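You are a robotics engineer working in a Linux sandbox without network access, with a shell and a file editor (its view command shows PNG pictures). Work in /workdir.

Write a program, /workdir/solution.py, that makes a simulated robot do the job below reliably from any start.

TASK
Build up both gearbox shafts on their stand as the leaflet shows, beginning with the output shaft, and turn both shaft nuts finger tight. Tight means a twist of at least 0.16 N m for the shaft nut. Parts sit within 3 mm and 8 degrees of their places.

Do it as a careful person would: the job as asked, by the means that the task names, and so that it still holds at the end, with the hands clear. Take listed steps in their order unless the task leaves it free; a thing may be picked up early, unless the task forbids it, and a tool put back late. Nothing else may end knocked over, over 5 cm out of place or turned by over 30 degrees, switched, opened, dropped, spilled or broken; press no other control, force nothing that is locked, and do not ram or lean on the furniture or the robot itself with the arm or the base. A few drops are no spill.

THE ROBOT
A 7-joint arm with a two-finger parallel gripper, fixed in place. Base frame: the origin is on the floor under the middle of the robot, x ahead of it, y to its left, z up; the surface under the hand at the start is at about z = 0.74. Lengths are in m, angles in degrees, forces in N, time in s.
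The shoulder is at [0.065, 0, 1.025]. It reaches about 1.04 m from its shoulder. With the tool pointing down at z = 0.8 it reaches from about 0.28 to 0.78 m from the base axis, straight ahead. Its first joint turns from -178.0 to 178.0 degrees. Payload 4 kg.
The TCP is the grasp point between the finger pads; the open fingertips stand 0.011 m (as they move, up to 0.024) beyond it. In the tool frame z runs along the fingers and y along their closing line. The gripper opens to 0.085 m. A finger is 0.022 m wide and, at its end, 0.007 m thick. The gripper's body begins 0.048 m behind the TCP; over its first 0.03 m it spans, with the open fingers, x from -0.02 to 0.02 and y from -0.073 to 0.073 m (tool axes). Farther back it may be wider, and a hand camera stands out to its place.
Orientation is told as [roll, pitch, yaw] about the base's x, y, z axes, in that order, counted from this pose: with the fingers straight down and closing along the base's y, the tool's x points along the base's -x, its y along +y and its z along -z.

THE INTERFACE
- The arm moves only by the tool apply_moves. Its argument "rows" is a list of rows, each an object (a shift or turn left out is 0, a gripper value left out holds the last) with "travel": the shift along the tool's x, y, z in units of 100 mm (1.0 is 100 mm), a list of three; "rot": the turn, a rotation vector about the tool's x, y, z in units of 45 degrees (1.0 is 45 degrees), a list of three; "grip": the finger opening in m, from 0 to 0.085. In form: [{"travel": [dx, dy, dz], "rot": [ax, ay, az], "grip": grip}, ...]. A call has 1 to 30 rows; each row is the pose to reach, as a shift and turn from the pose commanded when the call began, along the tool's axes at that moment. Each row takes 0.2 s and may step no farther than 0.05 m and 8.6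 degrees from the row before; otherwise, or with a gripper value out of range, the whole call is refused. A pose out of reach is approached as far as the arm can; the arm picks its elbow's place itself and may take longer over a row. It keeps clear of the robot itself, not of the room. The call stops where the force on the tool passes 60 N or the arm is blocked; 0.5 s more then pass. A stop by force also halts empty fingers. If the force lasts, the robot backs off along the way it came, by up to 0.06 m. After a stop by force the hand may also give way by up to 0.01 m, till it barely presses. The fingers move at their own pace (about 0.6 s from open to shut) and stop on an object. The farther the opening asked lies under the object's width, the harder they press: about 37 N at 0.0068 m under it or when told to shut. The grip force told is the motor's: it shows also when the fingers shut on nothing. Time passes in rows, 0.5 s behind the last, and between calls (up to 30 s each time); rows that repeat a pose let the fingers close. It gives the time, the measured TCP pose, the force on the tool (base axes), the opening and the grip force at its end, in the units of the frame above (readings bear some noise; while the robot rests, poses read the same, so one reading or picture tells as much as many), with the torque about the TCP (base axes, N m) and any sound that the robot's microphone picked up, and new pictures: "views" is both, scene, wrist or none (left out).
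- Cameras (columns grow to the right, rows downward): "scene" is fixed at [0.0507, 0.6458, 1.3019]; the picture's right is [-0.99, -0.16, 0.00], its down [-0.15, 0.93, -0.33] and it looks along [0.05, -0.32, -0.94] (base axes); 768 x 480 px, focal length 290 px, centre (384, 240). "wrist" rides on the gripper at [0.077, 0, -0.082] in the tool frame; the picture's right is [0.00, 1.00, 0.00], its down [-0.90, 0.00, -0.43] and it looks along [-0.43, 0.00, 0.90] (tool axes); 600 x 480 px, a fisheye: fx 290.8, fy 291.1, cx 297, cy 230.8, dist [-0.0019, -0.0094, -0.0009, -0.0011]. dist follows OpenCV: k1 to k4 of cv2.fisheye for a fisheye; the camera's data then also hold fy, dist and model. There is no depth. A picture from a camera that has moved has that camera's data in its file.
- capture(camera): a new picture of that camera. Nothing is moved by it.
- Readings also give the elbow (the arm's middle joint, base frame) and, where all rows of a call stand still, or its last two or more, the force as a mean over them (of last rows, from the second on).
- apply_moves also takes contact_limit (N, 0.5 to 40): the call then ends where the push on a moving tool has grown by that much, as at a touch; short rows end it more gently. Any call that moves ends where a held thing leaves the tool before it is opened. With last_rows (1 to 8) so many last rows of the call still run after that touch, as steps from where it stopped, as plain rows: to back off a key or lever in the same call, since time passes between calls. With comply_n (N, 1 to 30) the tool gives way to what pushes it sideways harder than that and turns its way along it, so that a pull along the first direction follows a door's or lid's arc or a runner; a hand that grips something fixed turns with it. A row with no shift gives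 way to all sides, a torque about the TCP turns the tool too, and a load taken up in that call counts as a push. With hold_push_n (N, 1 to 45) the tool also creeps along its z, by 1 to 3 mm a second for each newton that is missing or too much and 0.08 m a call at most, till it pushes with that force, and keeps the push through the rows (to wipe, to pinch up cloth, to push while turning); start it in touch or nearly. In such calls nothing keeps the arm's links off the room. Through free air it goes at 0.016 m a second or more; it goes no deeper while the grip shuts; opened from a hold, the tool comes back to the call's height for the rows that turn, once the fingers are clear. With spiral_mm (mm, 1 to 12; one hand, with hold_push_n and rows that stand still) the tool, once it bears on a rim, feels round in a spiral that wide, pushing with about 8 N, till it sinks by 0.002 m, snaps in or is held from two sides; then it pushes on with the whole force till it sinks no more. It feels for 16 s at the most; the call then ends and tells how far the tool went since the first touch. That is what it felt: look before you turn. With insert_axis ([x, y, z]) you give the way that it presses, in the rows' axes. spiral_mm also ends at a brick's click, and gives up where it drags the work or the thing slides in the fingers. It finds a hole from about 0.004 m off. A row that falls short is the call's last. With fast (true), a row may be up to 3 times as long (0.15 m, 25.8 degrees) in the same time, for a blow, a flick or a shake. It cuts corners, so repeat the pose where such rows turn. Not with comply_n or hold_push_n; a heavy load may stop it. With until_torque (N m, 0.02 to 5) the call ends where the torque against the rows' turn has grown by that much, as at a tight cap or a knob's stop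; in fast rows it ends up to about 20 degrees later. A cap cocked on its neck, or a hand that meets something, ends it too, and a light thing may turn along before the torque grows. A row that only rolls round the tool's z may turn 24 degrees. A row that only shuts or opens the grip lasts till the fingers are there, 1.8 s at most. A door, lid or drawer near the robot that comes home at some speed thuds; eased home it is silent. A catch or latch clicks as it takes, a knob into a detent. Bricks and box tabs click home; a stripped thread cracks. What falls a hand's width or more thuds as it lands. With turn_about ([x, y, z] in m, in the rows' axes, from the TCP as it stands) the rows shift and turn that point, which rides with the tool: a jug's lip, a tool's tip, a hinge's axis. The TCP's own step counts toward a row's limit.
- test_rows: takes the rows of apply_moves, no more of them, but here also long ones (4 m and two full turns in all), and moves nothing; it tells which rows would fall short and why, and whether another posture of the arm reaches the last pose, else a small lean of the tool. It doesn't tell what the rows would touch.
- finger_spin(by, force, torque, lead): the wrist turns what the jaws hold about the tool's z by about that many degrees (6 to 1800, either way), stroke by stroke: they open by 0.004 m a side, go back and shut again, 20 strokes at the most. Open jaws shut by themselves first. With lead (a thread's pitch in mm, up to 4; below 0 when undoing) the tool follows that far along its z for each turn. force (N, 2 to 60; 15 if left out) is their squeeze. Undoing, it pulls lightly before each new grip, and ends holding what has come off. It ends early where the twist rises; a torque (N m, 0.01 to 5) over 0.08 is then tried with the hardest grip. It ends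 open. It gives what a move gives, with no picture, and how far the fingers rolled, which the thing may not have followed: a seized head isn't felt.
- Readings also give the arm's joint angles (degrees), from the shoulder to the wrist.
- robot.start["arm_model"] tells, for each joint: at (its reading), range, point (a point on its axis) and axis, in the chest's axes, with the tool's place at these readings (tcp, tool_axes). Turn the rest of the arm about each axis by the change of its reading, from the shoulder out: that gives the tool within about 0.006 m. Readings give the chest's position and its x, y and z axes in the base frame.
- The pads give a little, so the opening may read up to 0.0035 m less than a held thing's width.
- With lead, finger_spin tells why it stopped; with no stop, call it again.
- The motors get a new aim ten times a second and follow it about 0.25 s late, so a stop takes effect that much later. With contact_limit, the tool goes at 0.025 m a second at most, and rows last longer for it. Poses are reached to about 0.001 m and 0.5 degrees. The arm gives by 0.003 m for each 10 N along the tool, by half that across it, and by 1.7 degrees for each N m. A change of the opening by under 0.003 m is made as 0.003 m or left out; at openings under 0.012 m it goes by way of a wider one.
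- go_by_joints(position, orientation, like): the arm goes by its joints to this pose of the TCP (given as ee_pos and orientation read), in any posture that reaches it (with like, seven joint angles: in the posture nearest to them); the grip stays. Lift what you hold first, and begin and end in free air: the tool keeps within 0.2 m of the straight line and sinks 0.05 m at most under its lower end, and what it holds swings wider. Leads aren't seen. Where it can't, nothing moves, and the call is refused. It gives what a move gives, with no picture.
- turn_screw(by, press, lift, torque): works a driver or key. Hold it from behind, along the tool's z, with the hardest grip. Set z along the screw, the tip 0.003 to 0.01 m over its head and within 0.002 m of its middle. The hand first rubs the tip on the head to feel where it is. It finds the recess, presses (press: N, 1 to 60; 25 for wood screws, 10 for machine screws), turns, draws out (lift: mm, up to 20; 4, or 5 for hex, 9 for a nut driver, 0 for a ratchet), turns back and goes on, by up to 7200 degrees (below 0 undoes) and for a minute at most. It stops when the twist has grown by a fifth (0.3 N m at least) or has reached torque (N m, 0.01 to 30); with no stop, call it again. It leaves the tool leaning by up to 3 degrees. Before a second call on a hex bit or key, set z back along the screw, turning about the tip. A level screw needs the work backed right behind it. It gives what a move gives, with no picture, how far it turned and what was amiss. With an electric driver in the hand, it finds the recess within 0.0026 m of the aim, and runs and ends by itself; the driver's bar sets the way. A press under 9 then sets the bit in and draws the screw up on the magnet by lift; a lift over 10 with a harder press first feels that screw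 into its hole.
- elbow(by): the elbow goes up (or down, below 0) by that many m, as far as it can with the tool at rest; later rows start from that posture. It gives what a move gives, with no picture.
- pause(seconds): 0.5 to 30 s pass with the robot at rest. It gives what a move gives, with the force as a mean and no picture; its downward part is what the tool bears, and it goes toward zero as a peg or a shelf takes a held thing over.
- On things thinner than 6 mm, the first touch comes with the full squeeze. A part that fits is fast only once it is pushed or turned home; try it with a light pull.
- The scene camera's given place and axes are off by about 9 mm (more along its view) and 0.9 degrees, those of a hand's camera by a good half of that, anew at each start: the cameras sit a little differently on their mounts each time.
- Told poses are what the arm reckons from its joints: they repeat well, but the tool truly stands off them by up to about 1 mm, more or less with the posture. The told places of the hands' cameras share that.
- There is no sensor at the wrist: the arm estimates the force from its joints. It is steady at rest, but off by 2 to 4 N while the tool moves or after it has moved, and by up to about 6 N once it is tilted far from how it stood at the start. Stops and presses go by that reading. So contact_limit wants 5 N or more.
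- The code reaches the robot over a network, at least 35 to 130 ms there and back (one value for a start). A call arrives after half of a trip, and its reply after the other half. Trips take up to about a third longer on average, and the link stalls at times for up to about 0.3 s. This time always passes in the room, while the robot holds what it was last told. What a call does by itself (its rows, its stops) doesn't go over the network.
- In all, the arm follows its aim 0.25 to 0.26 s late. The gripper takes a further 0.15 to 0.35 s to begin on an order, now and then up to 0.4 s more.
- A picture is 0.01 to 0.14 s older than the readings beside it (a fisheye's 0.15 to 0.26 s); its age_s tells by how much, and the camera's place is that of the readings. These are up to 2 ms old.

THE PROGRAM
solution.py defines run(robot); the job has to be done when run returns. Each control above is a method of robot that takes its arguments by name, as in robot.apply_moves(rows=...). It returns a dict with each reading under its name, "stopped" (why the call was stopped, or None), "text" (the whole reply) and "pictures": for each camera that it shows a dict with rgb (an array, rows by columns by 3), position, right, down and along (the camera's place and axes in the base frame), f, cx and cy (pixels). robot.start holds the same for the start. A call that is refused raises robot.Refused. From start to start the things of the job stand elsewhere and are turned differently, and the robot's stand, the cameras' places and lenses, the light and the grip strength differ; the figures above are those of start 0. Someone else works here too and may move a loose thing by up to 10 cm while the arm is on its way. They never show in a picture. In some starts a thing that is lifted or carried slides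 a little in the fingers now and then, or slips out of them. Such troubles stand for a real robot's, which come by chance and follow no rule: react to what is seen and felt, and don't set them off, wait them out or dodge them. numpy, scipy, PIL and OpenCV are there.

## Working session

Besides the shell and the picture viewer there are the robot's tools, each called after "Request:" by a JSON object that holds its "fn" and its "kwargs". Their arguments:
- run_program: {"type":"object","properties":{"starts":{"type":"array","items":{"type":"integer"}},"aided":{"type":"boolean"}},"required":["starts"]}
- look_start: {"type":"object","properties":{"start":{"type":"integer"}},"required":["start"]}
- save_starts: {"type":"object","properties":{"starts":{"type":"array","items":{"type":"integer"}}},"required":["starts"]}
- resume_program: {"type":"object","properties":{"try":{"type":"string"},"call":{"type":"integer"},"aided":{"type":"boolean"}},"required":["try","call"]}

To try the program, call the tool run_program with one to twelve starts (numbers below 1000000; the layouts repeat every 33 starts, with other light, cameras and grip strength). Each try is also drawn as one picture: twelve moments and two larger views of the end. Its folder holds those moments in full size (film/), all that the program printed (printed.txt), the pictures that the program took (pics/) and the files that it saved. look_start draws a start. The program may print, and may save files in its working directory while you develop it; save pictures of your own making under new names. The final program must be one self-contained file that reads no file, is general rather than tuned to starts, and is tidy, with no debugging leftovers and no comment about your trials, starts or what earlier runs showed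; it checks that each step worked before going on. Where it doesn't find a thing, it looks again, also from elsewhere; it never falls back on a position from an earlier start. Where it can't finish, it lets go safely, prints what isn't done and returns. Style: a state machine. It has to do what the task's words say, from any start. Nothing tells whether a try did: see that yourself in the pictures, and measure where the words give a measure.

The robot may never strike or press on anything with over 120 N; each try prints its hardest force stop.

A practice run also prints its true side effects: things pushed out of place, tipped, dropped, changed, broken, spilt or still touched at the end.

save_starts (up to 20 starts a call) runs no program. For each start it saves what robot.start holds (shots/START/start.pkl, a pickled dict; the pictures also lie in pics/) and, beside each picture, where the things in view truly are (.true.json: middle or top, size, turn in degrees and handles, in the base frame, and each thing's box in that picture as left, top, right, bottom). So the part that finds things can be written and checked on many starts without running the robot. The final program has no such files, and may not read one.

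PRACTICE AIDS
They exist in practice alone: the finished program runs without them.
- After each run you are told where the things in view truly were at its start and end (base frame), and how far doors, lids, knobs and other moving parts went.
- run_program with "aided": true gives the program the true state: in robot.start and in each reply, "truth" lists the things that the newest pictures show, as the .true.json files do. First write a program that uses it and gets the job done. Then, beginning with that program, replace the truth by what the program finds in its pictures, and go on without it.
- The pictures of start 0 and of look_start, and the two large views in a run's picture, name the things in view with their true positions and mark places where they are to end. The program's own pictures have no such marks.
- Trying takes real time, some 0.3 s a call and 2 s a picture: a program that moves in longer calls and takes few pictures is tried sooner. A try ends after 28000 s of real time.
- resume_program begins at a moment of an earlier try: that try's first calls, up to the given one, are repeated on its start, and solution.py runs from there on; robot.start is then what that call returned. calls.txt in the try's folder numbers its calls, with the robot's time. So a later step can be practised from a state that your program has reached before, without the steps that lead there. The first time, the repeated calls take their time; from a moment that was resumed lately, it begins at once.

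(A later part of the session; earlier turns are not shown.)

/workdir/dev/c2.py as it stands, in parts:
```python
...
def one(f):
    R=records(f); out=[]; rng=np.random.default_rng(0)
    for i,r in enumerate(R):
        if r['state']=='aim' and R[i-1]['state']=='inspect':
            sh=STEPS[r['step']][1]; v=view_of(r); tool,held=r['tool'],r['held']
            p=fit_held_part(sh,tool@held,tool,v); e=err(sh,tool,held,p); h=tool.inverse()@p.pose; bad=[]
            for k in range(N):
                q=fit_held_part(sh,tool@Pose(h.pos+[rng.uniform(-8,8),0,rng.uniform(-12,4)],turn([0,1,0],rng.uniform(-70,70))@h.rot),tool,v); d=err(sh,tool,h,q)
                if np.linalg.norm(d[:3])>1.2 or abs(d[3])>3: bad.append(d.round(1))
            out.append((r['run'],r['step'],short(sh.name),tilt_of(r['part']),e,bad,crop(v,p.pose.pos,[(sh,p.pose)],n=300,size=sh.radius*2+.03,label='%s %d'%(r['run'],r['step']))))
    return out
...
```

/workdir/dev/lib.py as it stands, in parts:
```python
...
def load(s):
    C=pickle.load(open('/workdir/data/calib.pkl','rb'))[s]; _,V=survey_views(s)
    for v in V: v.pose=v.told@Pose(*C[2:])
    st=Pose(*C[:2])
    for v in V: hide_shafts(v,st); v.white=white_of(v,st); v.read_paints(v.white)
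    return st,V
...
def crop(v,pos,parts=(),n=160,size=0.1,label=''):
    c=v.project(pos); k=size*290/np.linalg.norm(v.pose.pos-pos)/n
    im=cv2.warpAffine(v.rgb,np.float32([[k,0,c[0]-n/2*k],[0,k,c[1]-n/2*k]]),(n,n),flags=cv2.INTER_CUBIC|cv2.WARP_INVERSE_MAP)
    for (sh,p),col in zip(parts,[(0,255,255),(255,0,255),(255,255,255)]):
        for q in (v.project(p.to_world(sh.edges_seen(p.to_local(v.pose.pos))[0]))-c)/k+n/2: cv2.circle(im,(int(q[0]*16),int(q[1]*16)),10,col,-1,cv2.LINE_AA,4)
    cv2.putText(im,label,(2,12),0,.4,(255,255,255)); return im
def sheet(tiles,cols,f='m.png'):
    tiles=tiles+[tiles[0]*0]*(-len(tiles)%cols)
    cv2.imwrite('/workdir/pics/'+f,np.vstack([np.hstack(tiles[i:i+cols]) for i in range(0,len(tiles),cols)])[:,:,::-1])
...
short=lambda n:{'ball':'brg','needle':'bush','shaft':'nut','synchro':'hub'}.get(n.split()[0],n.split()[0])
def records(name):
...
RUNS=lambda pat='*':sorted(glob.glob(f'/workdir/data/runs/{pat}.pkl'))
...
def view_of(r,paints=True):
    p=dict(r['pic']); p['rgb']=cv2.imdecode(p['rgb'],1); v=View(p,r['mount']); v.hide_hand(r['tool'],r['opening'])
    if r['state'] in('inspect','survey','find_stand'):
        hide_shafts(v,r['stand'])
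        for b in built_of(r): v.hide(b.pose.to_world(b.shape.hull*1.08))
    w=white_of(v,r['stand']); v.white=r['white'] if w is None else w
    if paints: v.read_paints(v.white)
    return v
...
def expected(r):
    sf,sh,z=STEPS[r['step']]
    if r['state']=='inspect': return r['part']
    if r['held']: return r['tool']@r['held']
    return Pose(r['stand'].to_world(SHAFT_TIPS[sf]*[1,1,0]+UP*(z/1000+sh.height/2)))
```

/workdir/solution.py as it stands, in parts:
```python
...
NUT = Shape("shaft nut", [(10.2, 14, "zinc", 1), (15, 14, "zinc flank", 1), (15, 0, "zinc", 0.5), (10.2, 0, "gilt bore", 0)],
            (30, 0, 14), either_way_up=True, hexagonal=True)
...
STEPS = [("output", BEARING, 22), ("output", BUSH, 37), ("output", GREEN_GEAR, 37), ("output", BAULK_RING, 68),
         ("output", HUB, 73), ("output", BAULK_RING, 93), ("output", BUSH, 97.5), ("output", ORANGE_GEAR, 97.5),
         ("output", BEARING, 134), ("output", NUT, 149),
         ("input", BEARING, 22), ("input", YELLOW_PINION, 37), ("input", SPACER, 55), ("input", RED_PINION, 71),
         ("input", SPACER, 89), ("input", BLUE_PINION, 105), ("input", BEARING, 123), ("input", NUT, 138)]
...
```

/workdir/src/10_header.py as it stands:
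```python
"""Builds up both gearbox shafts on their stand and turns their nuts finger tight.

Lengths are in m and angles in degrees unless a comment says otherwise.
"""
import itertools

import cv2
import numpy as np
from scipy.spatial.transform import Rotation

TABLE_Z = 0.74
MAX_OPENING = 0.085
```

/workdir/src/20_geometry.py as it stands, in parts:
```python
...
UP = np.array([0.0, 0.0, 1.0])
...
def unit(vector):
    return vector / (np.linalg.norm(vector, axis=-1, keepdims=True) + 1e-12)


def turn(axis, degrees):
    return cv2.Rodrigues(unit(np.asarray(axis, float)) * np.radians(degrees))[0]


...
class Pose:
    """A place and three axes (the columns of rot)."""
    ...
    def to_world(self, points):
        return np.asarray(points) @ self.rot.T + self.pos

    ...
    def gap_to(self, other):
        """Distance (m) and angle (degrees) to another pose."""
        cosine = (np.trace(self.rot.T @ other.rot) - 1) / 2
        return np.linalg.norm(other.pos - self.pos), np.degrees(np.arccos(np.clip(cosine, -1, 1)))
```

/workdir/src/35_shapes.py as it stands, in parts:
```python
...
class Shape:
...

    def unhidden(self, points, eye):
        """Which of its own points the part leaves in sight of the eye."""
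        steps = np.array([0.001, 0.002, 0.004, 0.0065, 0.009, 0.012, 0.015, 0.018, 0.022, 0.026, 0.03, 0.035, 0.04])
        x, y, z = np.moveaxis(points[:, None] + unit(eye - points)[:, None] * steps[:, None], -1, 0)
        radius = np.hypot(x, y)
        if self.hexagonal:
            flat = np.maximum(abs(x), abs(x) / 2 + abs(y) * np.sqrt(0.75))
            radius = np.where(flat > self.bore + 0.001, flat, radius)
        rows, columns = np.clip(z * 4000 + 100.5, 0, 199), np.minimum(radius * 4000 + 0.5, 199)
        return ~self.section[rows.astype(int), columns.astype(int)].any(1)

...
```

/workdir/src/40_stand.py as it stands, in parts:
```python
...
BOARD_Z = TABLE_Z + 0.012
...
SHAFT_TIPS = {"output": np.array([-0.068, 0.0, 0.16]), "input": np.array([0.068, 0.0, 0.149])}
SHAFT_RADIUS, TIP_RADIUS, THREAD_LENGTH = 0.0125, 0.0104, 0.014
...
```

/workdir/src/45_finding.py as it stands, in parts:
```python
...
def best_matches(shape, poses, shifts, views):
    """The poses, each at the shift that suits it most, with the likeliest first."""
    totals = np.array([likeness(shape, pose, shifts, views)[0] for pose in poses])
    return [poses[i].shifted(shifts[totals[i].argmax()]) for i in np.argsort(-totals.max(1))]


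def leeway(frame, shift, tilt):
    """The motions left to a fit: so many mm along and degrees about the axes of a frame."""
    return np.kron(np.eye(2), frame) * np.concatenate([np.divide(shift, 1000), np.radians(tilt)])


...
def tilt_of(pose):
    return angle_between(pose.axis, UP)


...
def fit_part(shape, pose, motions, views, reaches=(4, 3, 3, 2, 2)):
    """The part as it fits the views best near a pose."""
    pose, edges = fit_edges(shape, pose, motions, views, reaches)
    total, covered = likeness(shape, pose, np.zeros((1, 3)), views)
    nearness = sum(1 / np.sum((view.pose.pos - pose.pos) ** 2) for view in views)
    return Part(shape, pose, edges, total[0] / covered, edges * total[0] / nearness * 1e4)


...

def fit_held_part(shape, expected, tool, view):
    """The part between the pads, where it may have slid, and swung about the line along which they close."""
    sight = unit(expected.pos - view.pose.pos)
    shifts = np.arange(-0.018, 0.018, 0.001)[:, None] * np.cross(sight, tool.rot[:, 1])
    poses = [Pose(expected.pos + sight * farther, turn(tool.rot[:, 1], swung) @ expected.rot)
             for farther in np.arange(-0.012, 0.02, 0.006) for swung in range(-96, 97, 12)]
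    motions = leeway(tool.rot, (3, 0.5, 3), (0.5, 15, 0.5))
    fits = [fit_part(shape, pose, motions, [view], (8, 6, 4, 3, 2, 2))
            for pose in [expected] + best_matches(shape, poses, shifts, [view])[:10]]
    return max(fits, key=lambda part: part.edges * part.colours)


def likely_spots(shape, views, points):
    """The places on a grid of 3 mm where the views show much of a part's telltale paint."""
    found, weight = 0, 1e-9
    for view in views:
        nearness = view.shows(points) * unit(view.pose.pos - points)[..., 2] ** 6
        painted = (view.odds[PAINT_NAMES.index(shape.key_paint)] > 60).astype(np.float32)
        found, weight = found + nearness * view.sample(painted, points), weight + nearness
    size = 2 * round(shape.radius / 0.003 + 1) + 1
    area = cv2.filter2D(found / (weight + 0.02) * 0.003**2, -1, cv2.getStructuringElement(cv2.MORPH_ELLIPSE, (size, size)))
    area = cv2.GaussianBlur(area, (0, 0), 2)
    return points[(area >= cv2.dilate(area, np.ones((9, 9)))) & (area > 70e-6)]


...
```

```bash
cd /workdir && sed -i 's/h.pos+\[rng.uniform(-8,8),0,rng.uniform(-12,4)\]/h.pos+[rng.uniform(-.008,.008),0,rng.uniform(-.012,.004)]/' dev/c2.py && sed -i '1i import os; os.environ["OMP_NUM_THREADS"]=os.environ["OPENBLAS_NUM_THREADS"]="1"' dev/lib.py && python dev/c2.py '*' 6 | grep -v med | cut -c1-200 | head -30
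```

```text
011_0  1 bush   tilt 0 [-0.35  0.38  0.14 -0.26  0.58  2.36] [-4.   0.1  4.3 11.   0.4  2.4] [-4.   0.2  4.3 11.4  0.4  2.3] [ 8.7  0.1 -7.9 63.8  0.3  2. ] [ 1.5  0.1 -1.5  1.1  0.6  2.3]
011_0  6 bush   tilt 0 [ 0.91  0.39 -1.34 -0.11  0.61  2.59] [-0.8 -0.   1.   3.1  0.5  2.7]
011_0  9 nut    tilt 0 [-0.91  0.27  2.03 -1.65  0.6   2.24] [ 0.7 -0.  -1.   0.7  0.6  2.3]
011_0 12 spacer tilt 0 [ 0.39 -0.18 -0.77  0.07  0.67  2.09] [  2.7  -0.2  -4.3 -42.5   0.4   2.1] [  0.2  -0.   -0.4 -51.    0.3   2.1] [ 0.6 -0.   0.1 -8.4  0.4  2. ]
011_0 14 spacer tilt 34 [ 0.25  0.17 -3.59 -4.33  0.48  2.52]
011_1  3 baulk  tilt 0 [ 0.64 -0.28 -0.79  0.59  0.54  1.42] [-1.   0.1  1.3 -1.2  0.5  1.5] [-0.9  0.1  1.2 -1.1  0.5  1.5] [-0.8  0.1  1.1 -1.   0.5  1.5]
011_1  5 baulk  tilt 0 [-1.41 -0.07  1.   -1.42  0.54  1.46] [ 0.8 -0.1 -1.   0.9  0.5  1.5]
011_1  6 bush   tilt 90 [-1.29  0.04  1.32  0.68  0.52  1.18] [-10.1  -0.3   8.8 -51.3   0.3   1.8] [-11.7  -0.2   9.  -37.    0.3   1.8] [ -9.3  -0.1   9.2 -59.6   0.3   1.8] [-15.2  -1.7  25.7   0.5
011_1  9 nut    tilt 0 [-1.62 -0.03  1.49 -1.99  0.55  2.31] [ 0.9  0.  -1.1  0.7  0.5  2.3]
011_1 12 spacer tilt 0 [-0.39  0.02  0.74 -0.54  0.69  1.99] [ 7.   0.1 -6.4 -4.9  0.4  1.7] [  2.4   0.1  -4.1 -46.3   0.3   2. ] [  0.2  -0.    0.6 -12.7   0.4   2. ] [  6.   -0.  -10.6  -3.5   0.5 
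011_1 14 spacer tilt 0 [-0.73 -0.1   1.46 -1.02  0.69  1.97] [ 2.8  0.  -2.3 -4.   0.5  1.8] [ 0.6  0.   0.1 -5.9  0.5  1.9] [ 5.1  0.  -4.  -6.4  0.4  1.8]
011_1 17 nut    tilt 0 [ -2.27   0.05   2.47 -11.48   0.45   1.72] [ 3.3  0.1 -2.5 11.2  0.5  1.7] [-3.1  0.2  4.2  6.6  0.4  1.9] [-3.1  0.2  4.1  6.6  0.4  1.9] [ 4.1  0.1 -3.4 12.2  0.5  1.6] [-3.5
011_21  2 green  tilt 18 [0.78 0.26 1.49 8.3  0.55 1.11]
011_21  5 baulk  tilt 0 [-1.15  0.11  1.33 -0.75  0.66  1.59] [ 1.   0.  -1.3  1.1  0.7  1.6] [ 0.8  0.  -1.1  0.9  0.7  1.6]
011_21  6 bush   tilt 0 [-0.17  0.36 -1.02 -0.48  0.73  2.26] [ 2.7 -0.1 -2.6 -6.   0.6  2.1] [ 2.7 -0.1 -2.6 -6.   0.6  2.1] [ 3.3 -0.  -5.4 -2.2  0.6  2. ] [ 2.7 -0.1 -2.6 -6.   0.6  2.1]
011_21 11 yellow tilt 30 [-0.7   0.58  1.25  0.83  0.63  0.88] [ 0.   0.  -1.  -5.4  0.6  0.9] [-0.1  0.  -0.6 -3.8  0.6  0.9] [ 0.1  0.  -1.3 -6.3  0.6  0.9] [ 0.1  0.  -1.3 -6.6  0.6  1. ]
011_21 12 spacer tilt 0 [ 0.22  0.06 -0.47  0.17  0.67  2.03] [  1.2   0.1   0.5 -77.8   0.5   2.1] [  1.1   0.1   0.7 -78.    0.4   2.1] [  3.3   0.1  -2.6 -29.    0.4   2. ] [  3.9   0.1  -3.5 -29.4
011_21 14 spacer tilt 33 [ -0.25   0.3    0.5  -63.31   0.69   1.67]
011_21 15 blue   tilt 0 [-0.81  0.1   0.45 -0.62  0.61  2.13] [ -0.8  -0.    1.3 178.7   0.6   2. ]
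011_30  3 baulk  tilt 0 [-0.15 -0.14  1.81 -1.12  0.63  1.49] [ 1.   0.1 -1.5  1.4  0.6  1.5]
011_30  5 baulk  tilt 0 [-0.05 -0.14  0.11 -0.74  0.62  1.45] [ 1.  -0.  -1.5  1.4  0.6  1.5] [ 1.  -0.  -1.5  1.4  0.6  1.5] [ 0.9 -0.  -1.3  1.2  0.6  1.5]
011_30  6 bush   tilt 90 [-0.65  0.09  2.05  1.31  0.6   0.96] [-10.8   0.1  20.2   0.1   0.5   1.3] [-10.7   0.1  20.    0.2   0.5   1.3] [-10.2   0.2  19.1  -0.    0.4   1.3] [-11.4   0.   10.6 -33.
011_30  7 orange tilt 20 [ 2.04 -0.   -2.5  -0.93  0.61  1.11]
011_30 12 spacer tilt 0 [-0.29 -0.08 -0.45 -0.79  0.68  1.77] [  4.1   0.   -4.4 -24.9   0.4   1.9] [  2.7  -0.2  -5.  -41.5   0.4   1.9] [  4.3   0.   -4.7 -25.    0.4   1.9] [  1.5  -0.1  -1.2 -15. 
011_30 14 spacer tilt 0 [ 0.01 -0.02  0.   -0.67  0.7   1.96] [  1.5  -0.1  -1.2 -15.6   0.4   1.9]
```

View /workdir/pics/m.png

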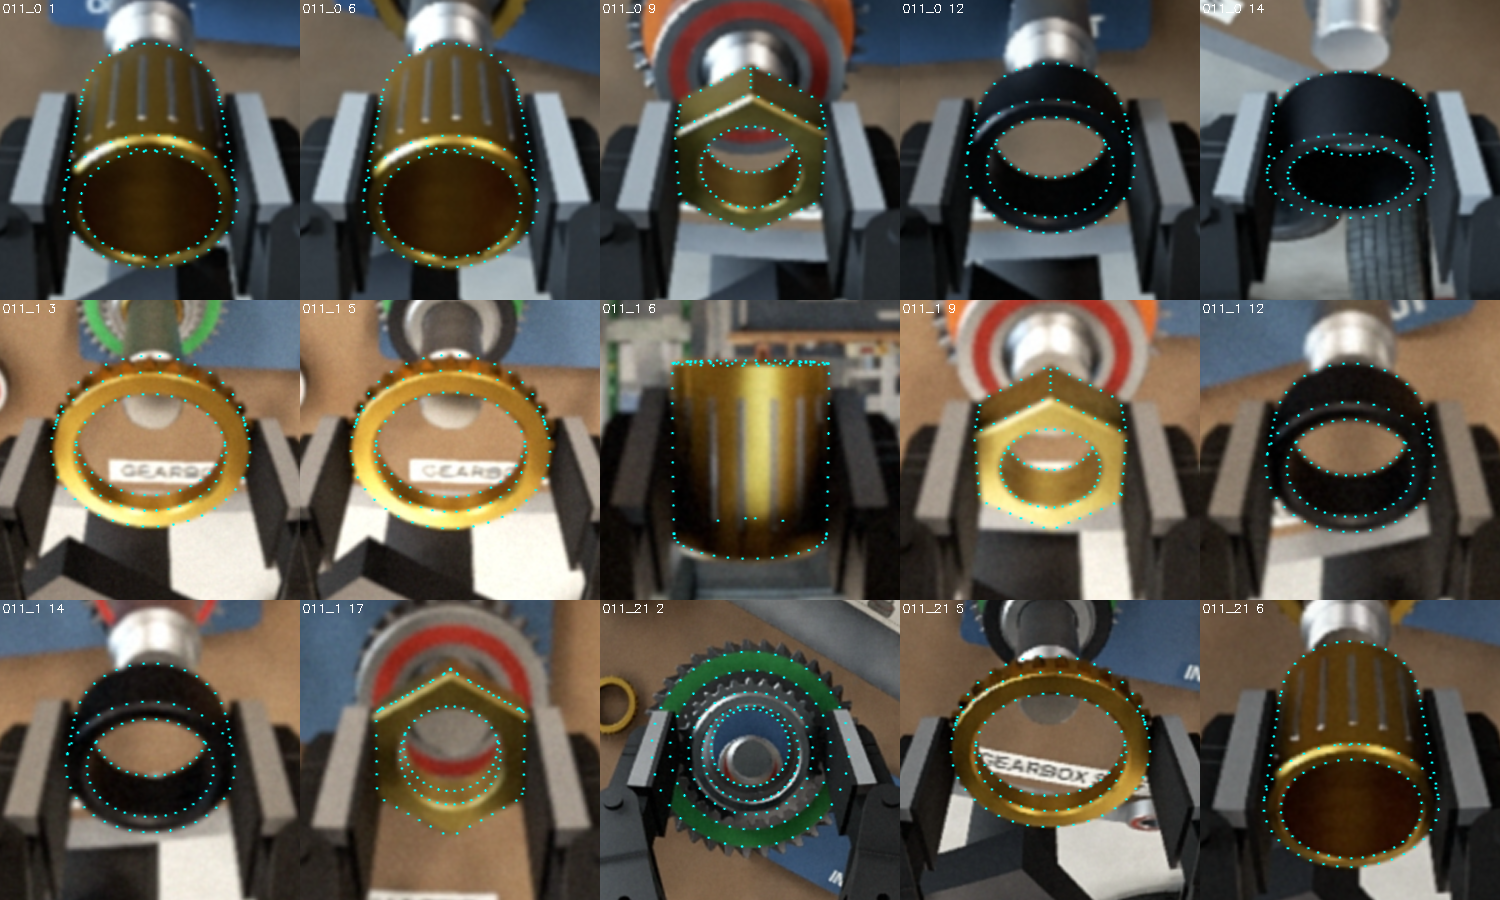

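```bash
cd /workdir && python - <<'E'
p='src/45_finding.py'; s=open(p).read()
a=s.index('def fit_held_part'); b=s.index('def likely_spots')
s=s[:a]+'''def fit_held_part(shape, expected, tool, view, trust):
    """The part between the pads, where it may have slid, and swung about the line along which they close.

    It is taken to be about where it is expected unless it fits elsewhere better by a factor of trust.
    """
    sight = unit(expected.pos - view.pose.pos)
    shifts = np.arange(-0.015, 0.015, 0.001)[:, None] * np.cross(sight, tool.rot[:, 1])
    poses = [Pose(expected.pos + sight * farther, turn(tool.rot[:, 1], swung) @ expected.rot)
             for farther in (-0.003, 0.003, 0.01) for swung in range(-90, 91, 15)]
    firm, loose = leeway(tool.rot, (0.3, 0.3, 0.3), (0.5, 0.5, 0.5)), leeway(tool.rot, (3, 0.5, 3), (0.5, 15, 0.5))
    fits = [fit_part(shape, pose, loose, [view], (8, 6, 4, 3, 2, 2))
            for pose in [expected] + best_matches(shape, poses, shifts, [view])]
    moved = max(fits, key=lambda part: part.edges * min(part.colours, 1) * (1 - 10 * part.pose.gap_to(expected)[0]))
    unmoved = fit_part(shape, expected, firm, [view])
    return moved if moved.edges > trust * unmoved.edges else unmoved


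def fit_threaded_part(shape, lowest, highest, views):
    """The part on a shaft, with its middle anywhere from a pose up to a height."""
    poses = [lowest @ Pose(UP * rise, turn(UP, spin)) for rise in np.arange(0, highest - lowest.pos[2], 0.003)
             for spin in ((0, 20, 40) if shape.hexagonal else [0])]
    motions, on_shaft = leeway(np.eye(3), (0.3, 0.3, 3), (1, 1, 15)), shape.on_shaft()
    return max((fit_part(on_shaft, pose, motions, views) for pose in poses), key=lambda part: part.edges)


'''+s[b:]
open(p,'w').write(s)
p='src/35_shapes.py'; s=open(p).read()
s=s.replace('''    def unhidden(self''','''    def on_shaft(self):
        """The same shape with a shaft through it, which hides its far side."""
        shape = copy.copy(self)
        shape.section = self.section | (np.arange(200) < min(self.bore, SHAFT_RADIUS) * 4000 - 2)
        return shape

    def unhidden(self''')
s=s.replace("steps = np.array([0.001, 0.002, 0.004, 0.0065, 0.009, 0.012, 0.015, 0.018, 0.022, 0.026, 0.03, 0.035, 0.04])","steps = np.array([1, 2, 4, 6.5, 9, 12, 15, 18, 22, 26, 30, 35, 40, 50, 65]) / 1000")
open(p,'w').write(s)
p='src/10_header.py'; s=open(p).read(); s=s.replace("import itertools","import copy\nimport itertools"); open(p,'w').write(s)
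E
sed -i 's/fit_held_part(sh,tool@held,tool,v)/fit_held_part(sh,tool@held,tool,v,1.2)/; s/@h.rot),tool,v)/@h.rot),tool,v,1.2)/; s/>1.2 or abs(d\[3\])>3/>2 or abs(d[3])>4/; s/rng.uniform(-70,70)/rng.uniform(-40,40)/' dev/c2.py
python dev/c2.py '*' 4 | cut -c1-170 | head -40
cat > dev/c3.py <<'E'
# seat benchmark: the seated part, and the next one (which is absent)
exec(open('/workdir/dev/lib.py').read())
from multiprocessing import Pool
cv2.setNumThreads(1)
def one(f):
    R=records(f); out=[]
    for i,r in enumerate(R):
        if r['state']=='check_seat' and (i+1==len(R) or R[i+1]['step']>r['step']) and not (r['run']=='011_21' and r['step']>=14):
            v=view_of(r)
            for k in (r['step'],r['step']+1):
                if k>r['step'] and STEPS[k-1][1] is NUT: continue
                sf,sh,z=STEPS[k]; pl=Pose(r['stand'].to_world(SHAFT_TIPS[sf]*[1,1,0]+UP*(z/1000+sh.height/2)))
                p=fit_threaded_part(sh,pl,BOARD_Z+SHAFT_TIPS[sf][2]+sh.height/2,[v])
                out.append((r['run'],k,k==r['step'],(p.pose.pos-pl.pos)[2]*1e3,tilt_of(p.pose),p.edges,p.colours,crop(v,pl.pos,[(p.shape,p.pose)],n=300,size=sh.radius*2+.04,label='%s %d'%(r['run'],k))))
    return out
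if __name__=='__main__':
    O=sum(Pool(2).map(one,RUNS(sys.argv[1] if sys.argv[1:] else '*')),[]); tiles=[]
    for k in range(18):
        P=[o for o in O if o[1]==k and o[2]]; A=np.array([o[3:7] for o in P]); B=np.array([o[3:7] for o in O if o[1]==k and not o[2]] or [[0]*4])
        print('%2d %-6s dz %5.1f..%4.1f tilt<%.1f e %.2f..%.2f c %5.2f..%.2f | absent dz %5.1f..%5.1f e<%.2f c<%.2f'%(k,short(STEPS[k][1].name),A[:,0].min(),A[:,0].max(),A[:,1].max(),A[:,2].min(),A[:,2].max(),A[:,3].min(),A[:,3].max(),B[:,0].min(),B[:,0].max(),B[:,2].max(),B[:,3].max()))
        tiles.append(max(P,key=lambda o:abs(o[3]))[7])
    sheet(tiles,6)
E
python dev/c3.py
```

```text
011_0  1 bush   tilt 0 [-0.09  0.28 -0.05 -0.01  0.57  2.39] [-1.6  0.2  1.6  2.6  0.5  2.4]
011_0  9 nut    tilt 0 [ 0.35  0.14  0.26 -0.22  0.57  2.25] [-1.4  0.1  2.  -1.6  0.6  2.3] [-1.4  0.1  2.  -1.6  0.6  2.3] [-1.6  0.1  2.2 -1.7  0.6  2.2]
011_0 14 spacer tilt 34 [ 0.61  0.31 -4.25 -4.51  0.5   2.47]
011_0 17 nut    tilt 30 [ 0.48 -0.05  0.31 -0.24  0.52  2.25] [ 3.4  0.3 -5.3  1.4  0.5  1.9]
011_1  3 baulk  tilt 0 [ 0.05 -0.15  0.   -0.06  0.53  1.42] [ 1.4 -0.2 -1.9  1.6  0.5  1.4]
011_1 17 nut    tilt 0 [ 0.6   0.09  0.35 -0.22  0.47  1.73] [ 1.7  0.  -1.8  1.6  0.5  1.6] [  0.8   0.2  -4.2 -11.6   0.5   1.6] [ 1.5  0.  -1.6  1.3  0.5  1.6]
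011_21  2 green  tilt 18 [0.78 0.26 1.49 8.3  0.55 1.11]
011_21  9 nut    tilt 0 [-0.05  0.    0.01  0.01  0.63  2.44] [-1.7  0.1  1.9 -1.5  0.6  2.4]
011_21 11 yellow tilt 30 [-0.03  0.52  0.29 -0.01  0.59  0.84] [-0.4  0.1 -0.7 -6.8  0.6  0.9] [-0.3  0.   1.8  9.7  0.5  0.9] [-0.6  0.1 -0.1 -4.9  0.6  0.9]
011_21 14 spacer tilt 33 [ -0.13   0.31   0.35 -63.4    0.69   1.69]
011_30  6 bush   tilt 90 [-0.82  0.07  2.33  1.45  0.62  0.96] [ -1.9  -0.1  -2.1 -13.4   0.5   1.1]
011_30  7 orange tilt 20 [ 1.9  -0.01 -2.23 -0.67  0.61  1.09]
baulk   8 med [-0.03  0.03 -0.07 -0.02  0.62  1.5 ] sd [0.34 0.21 0.16 0.17 0.04 0.05] min [0.53 1.42]
blue    3 med [-0.39  0.1  -0.28  0.09  0.59  2.06] sd [0.02 0.24 0.05 0.16 0.04 0.07] min [0.57 0.82]
brg     10 med [ 0.38  0.11  0.18 -0.32  0.57  1.59] sd [0.43 0.25 0.29 0.16 0.08 0.61] min [0.5  0.73]
bush    5 med [-0.04  0.28 -0.05 -0.17  0.67  2.28] sd [0.26 0.08 0.23 0.11 0.08 0.16] min [0.57 1.64]
green   2 med [-0.13  0.28 -0.05 -0.1   0.56  1.38] sd [0.03 0.24 0.01 0.07 0.02 0.38] min [0.54 1.13]
hub     3 med [-0.52 -0.03 -0.09 -0.04  0.65  2.05] sd [0.07 0.05 0.45 0.09 0.01 0.34] min [0.61 1.35]
nut     7 med [-0.01  0.09  0.01 -0.22  0.57  2.28] sd [0.18 0.08 0.12 0.06 0.07 0.1 ] min [0.47 1.73]
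orange  2 med [ 0.13  0.31  0.15 -0.05  0.64  1.18] sd [0.52 0.14 0.37 0.18 0.02 0.17] min [0.63 1.07]
red     3 med [-0.2   0.05 -0.07  0.11  0.67  1.74] sd [0.52 0.13 0.13 0.2  0.01 0.33] min [0.63 1.19]
spacer  6 med [-0.   -0.04 -0.07 -0.15  0.67  1.98] sd [0.09 0.06 0.24 0.12 0.02 0.08] min [0.63 1.75]
yellow  3 med [ 0.14 -0.02  0.01 -0.27  0.64  1.74] sd [0.09 0.08 0.03 0.04 0.06 0.34] min [0.6 1.3]
 0 brg    dz   0.0.. 0.9 tilt<0.3 e 0.55..0.61 c  1.27..1.94 | absent dz   0.0..  0.0 e<0.00 c<0.00
 1 bush   dz  -0.9.. 0.6 tilt<1.7 e 0.52..0.57 c  1.54..1.84 | absent dz  -1.7.. -0.4 e<0.31 c<-1.83
 2 green  dz  -1.0.. 0.6 tilt<0.9 e 0.40..0.51 c  0.97..1.59 | absent dz  -0.1.. 81.0 e<0.22 c<-0.15
 3 baulk  dz  -1.0.. 0.2 tilt<0.9 e 0.53..0.59 c  1.81..1.93 | absent dz   0.2..  4.8 e<0.30 c<-1.80
 4 hub    dz  -0.0.. 0.6 tilt<0.4 e 0.61..0.69 c  1.57..2.18 | absent dz  85.6.. 87.7 e<0.76 c<0.00
 5 baulk  dz  -0.4.. 0.5 tilt<0.5 e 0.52..0.57 c  1.97..2.24 | absent dz  -0.2.. 65.9 e<0.33 c<-1.91
 6 bush   dz  -0.3.. 0.7 tilt<0.9 e 0.53..0.60 c  2.49..2.75 | absent dz  51.3.. 52.7 e<0.36 c<-2.18
 7 orange dz  -1.4.. 0.3 tilt<1.1 e 0.56..0.64 c  1.19..1.85 | absent dz  -0.7..  0.1 e<0.17 c<-1.70
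 8 brg    dz  -0.2.. 0.5 tilt<0.4 e 0.53..0.58 c  0.33..1.57 | absent dz  -1.7.. 23.4 e<0.16 c<-0.65
 9 nut    dz  -0.0.. 0.4 tilt<0.5 e 0.48..0.62 c  2.36..2.83 | absent dz  -1.0..  1.3 e<0.33 c<-2.11
10 brg    dz  -0.3.. 0.2 tilt<0.4 e 0.52..0.61 c  1.23..2.10 | absent dz   0.0..  0.0 e<0.00 c<0.00
11 yellow dz  -0.1.. 0.4 tilt<0.4 e 0.55..0.62 c  1.30..1.79 | absent dz  -2.0.. 84.0 e<0.16 c<1.11
12 spacer dz   0.2.. 1.7 tilt<0.5 e 0.56..0.62 c  1.82..2.49 | absent dz  -2.4.. -1.2 e<0.34 c<-0.88
13 red    dz  -0.2.. 0.5 tilt<0.5 e 0.60..0.66 c  1.18..2.76 | absent dz  47.5.. 69.0 e<0.24 c<0.73
14 spacer dz  -0.5.. 0.4 tilt<0.3 e 0.52..0.57 c -0.13..0.19 | absent dz  -2.6.. -1.6 e<0.36 c<0.30
15 blue   dz  -0.1.. 0.3 tilt<0.5 e 0.56..0.61 c  0.83..2.27 | absent dz  13.3.. 13.9 e<0.10 c<-0.92
16 brg    dz  -0.1.. 0.5 tilt<0.4 e 0.54..0.60 c  1.24..2.21 | absent dz  -1.7.. -0.7 e<0.16 c<-0.51
17 nut    dz  -0.3..-0.0 tilt<0.9 e 0.50..0.60 c  1.99..2.92 | absent dz  -0.2..  0.6 e<0.28 c<-2.46
```

View /workdir/pics/m.png

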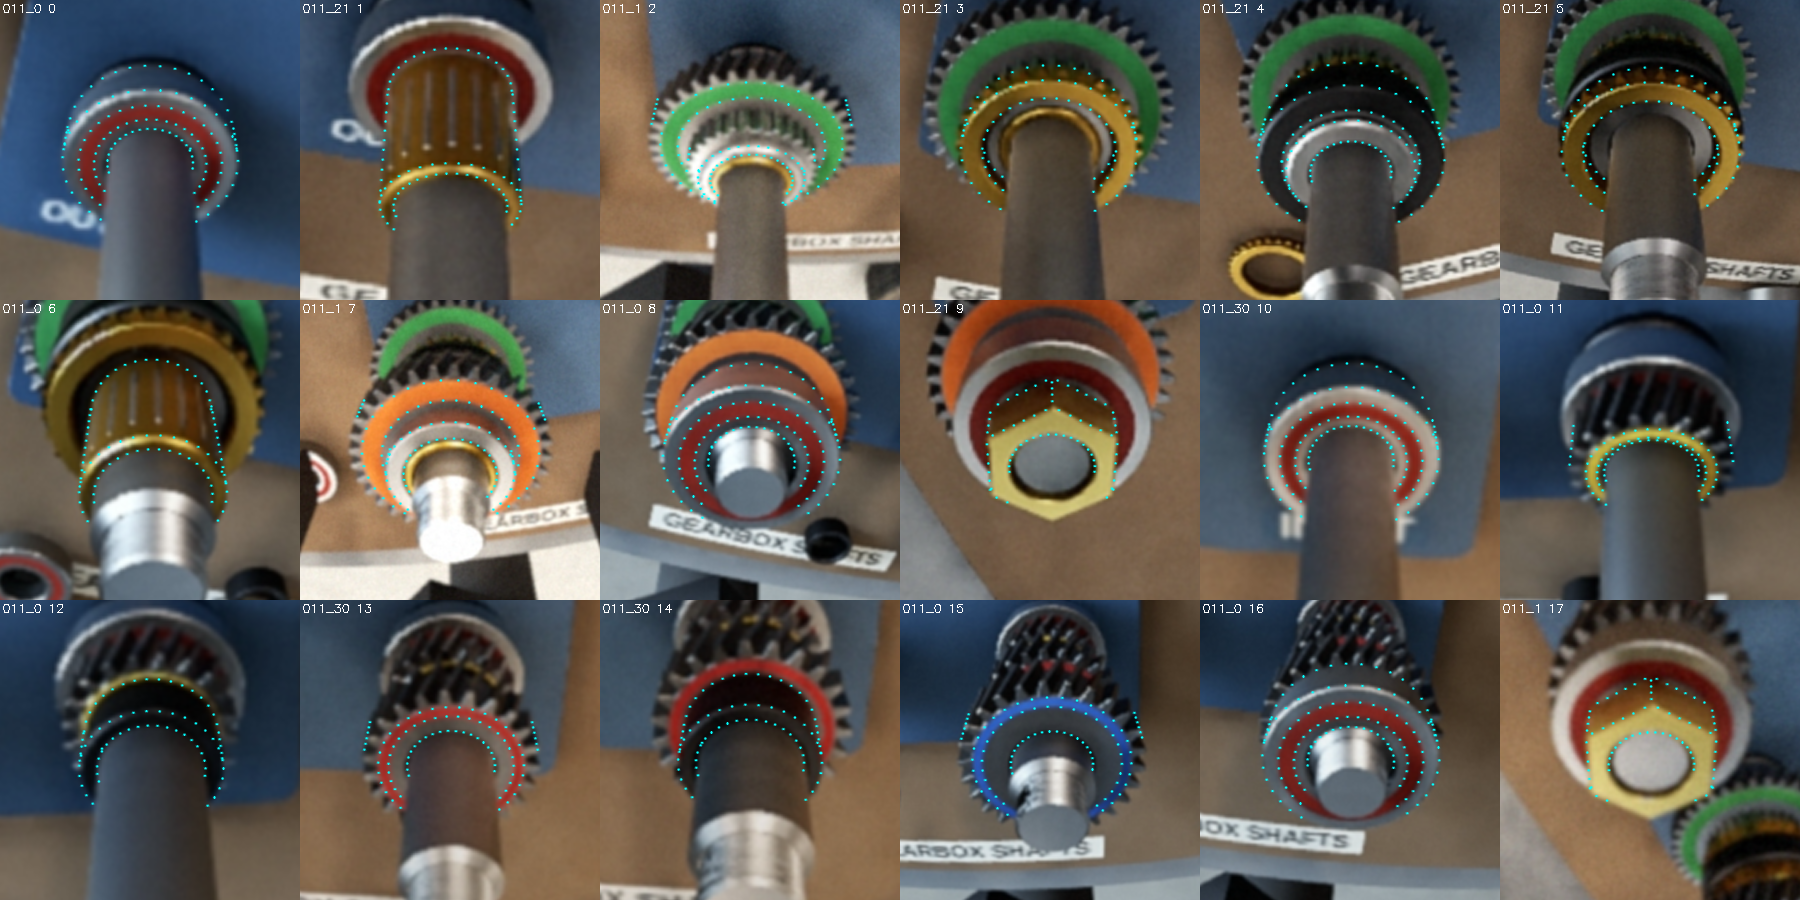

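```bash
cd /workdir && python - <<'E'
import json,glob,collections,re
C=collections.Counter()
for f in glob.glob('shots/*/pics/*.true.json'):
    d=json.load(open(f))
    for t in d['things']: C[t['name']]+=1
print(C, d.keys())
W=collections.defaultdict(list)
for f in glob.glob('data/runs/011*.log'):
    for l in open(f):
        m=re.match(r'\s*\d+ pick\s+(\S+).* w (\S+)',l)
        if m: W[m[1]].append(round(float(m[2])*1e3,1))
for k,v in W.items(): print(k,sorted(v))
E
grep -h -B3 -A7 ' 9 thread' data/runs/011_start0.log | cut -c1-220; grep -h -B1 -E '( 9|17) thread' data/runs/011*.log | grep apply | cut -c1-150; grep -h heard data/runs/*.log | cut -c1-200; ls runs runs/011_start0
```

```text
Counter({'ball bearing': 264, 'needle bush': 132, 'baulk ring': 132, 'spacer sleeve': 132, 'green ringed gear': 66, 'synchro hub': 66, 'orange ringed gear': 66, 'yellow ringed pinion': 66, 'red ringed pinion': 66, 'blue ringed pinion': 66}) dict_keys(['time_s', 'things'])
ball [50.9, 50.9, 50.9, 51.2, 51.5, 51.7, 51.7, 51.7, 51.7, 51.8, 51.9, 51.9, 51.9, 51.9, 52.0, 52.0]
needle [30.4, 30.4, 30.4, 31.2, 31.2, 31.2, 31.4, 31.4]
green [49.5, 50.8, 50.9, 50.9]
baulk [55.7, 55.7, 56.1, 56.3, 56.8, 56.8, 56.8, 57.0]
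synchro [58.7, 58.9, 60.0, 60.1]
orange [71.7, 72.3, 72.4, 72.8]
shaft [29.9, 29.9, 29.9, 29.9, 30.1, 30.1, 30.1, 30.1]
yellow [44.0, 44.8, 44.8, 44.9]
spacer [32.8, 33.2, 33.6, 33.6, 33.6, 33.7, 33.9, 34.1]
red [50.8, 50.9, 51.5, 51.7]
blue [56.8, 57.9, 58.2, 58.7]
 9 carry      shaft nu t358 cpu0.0  -> aim
 9 aim        shaft nu t359 cpu0.1 fit [0.7 0.1 0.1] ax [ 0.  -0.1  0. ] q2.64 e0.55 -> thread
      apply_moves ['contact_limit'] t 361.4 z 0.933 F [-2.2, -3.6, 6.8] w 0.0301 33.5  {"joints allow a turn about the tool's z of": [210.0, -220.0]}
 9 thread     shaft nu t364 cpu0.0  -> check_seat
 9 check_seat shaft nu t367 cpu0.1 over seat 6.2 tilt 0 q2.83 e0.65 -> tighten
      apply_moves ['contact_limit'] t 370.3 z 0.9341 F [-0.9, -0.5, 1.4] w 0.0445 0.1  {"joints allow a turn about the tool's z of": [210.0, -220.0]}
      finger_spin ['by', 'lead', 'torque'] t 435.5 z 0.9302 F [-0.8, 0.5, 0.3] w 0.0451 0.0  {'mean force': [-0.71, 0.42, 0.18], 'fingers rolled': 910.0, 'strokes': 6}
      finger_spin ['by', 'lead', 'torque'] t 490.7 z 0.9278 F [-1.4, -0.5, 0.8] w 0.0451 0.1 the twist at the wrist rose to the torque asked for {'mean force': [-1.41, -0.5, 0.75], 'fingers rolled': 502.0, 'strokes': 5}
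 9 tighten    shaft nu t493 cpu0.1  -> check_seat
 9 check_seat shaft nu t495 cpu0.1 over seat 0.0 tilt 1 q1.45 e0.57 -> choose
10 inspect    ball bea t504 cpu0.9 [0.3715 0.2414 0.7595] tilt 0 s19.7 q1.86 e0.59 skew 0 lean 0 roll -7 grip 13.5 -> pick
      apply_moves ['contact_limit'] t 361.4 z 0.933 F [-2.2, -3.6, 6.8] w 0.0301 33.5  {"joints allow a turn about the tool's z of": [210.0, -220.0]}
      apply_moves ['contact_limit'] t 777.7 z 0.9237 F [-2.5, -3.1, 1.9] w 0.0301 33.4 stopped in row 3: the force on the tool changed by as much as w
      apply_moves ['contact_limit'] t 401.0 z 0.9331 F [-2.0, -2.7, 6.0] w 0.0299 40.8  {"joints allow a turn about the tool's z of": [210.0, -210.0]}
      apply_moves ['contact_limit'] t 791.3 z 0.9253 F [-3.1, -4.5, 0.4] w 0.0299 39.9 stopped in row 3: the force on the tool changed by as much as w
      apply_moves ['contact_limit'] t 350.4 z 0.9332 F [-1.8, -1.9, 7.1] w 0.0299 34.6  {"joints allow a turn about the tool's z of": [200.0, -220.0],
      apply_moves ['contact_limit'] t 778.0 z 0.9222 F [-0.7, 1.6, 3.5] w 0.0299 34.5 stopped in row 3: the force on the tool changed by as much as wa
      apply_moves ['contact_limit'] t 387.4 z 0.9329 F [-0.6, -0.2, 8.8] w 0.0301 31.7  {"joints allow a turn about the tool's z of": [210.0, -200.0]}
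      apply_moves ['contact_limit'] t 779.7 z 0.9222 F [-2.1, -0.3, 6.0] w 0.0301 32.4  {"joints allow a turn about the tool's z of": [200.0, -220.0]}
      apply_moves [] t 674.9 z 0.8344 F [-1.0, 0.8, 2.6] w 0.0851 0.1  {"joints allow a turn about the tool's z of": [220.0, -250.0], 'heard': 'thud, thud, thud', 'stops so far': 1}
runs:
002_start1
004_start0
005_start0
006_start0
007_start0
008_start4
009_start0
009_start6
010_start1
010_start13
010_start17
010_start21
010_start30
010_start31
010_start4
010_start9
011_start0
011_start1
011_start21
011_start30

runs/011_start0:
calls.txt
film
film.png
log.txt
pics
printed.txt
solution.py
views.pkl
```

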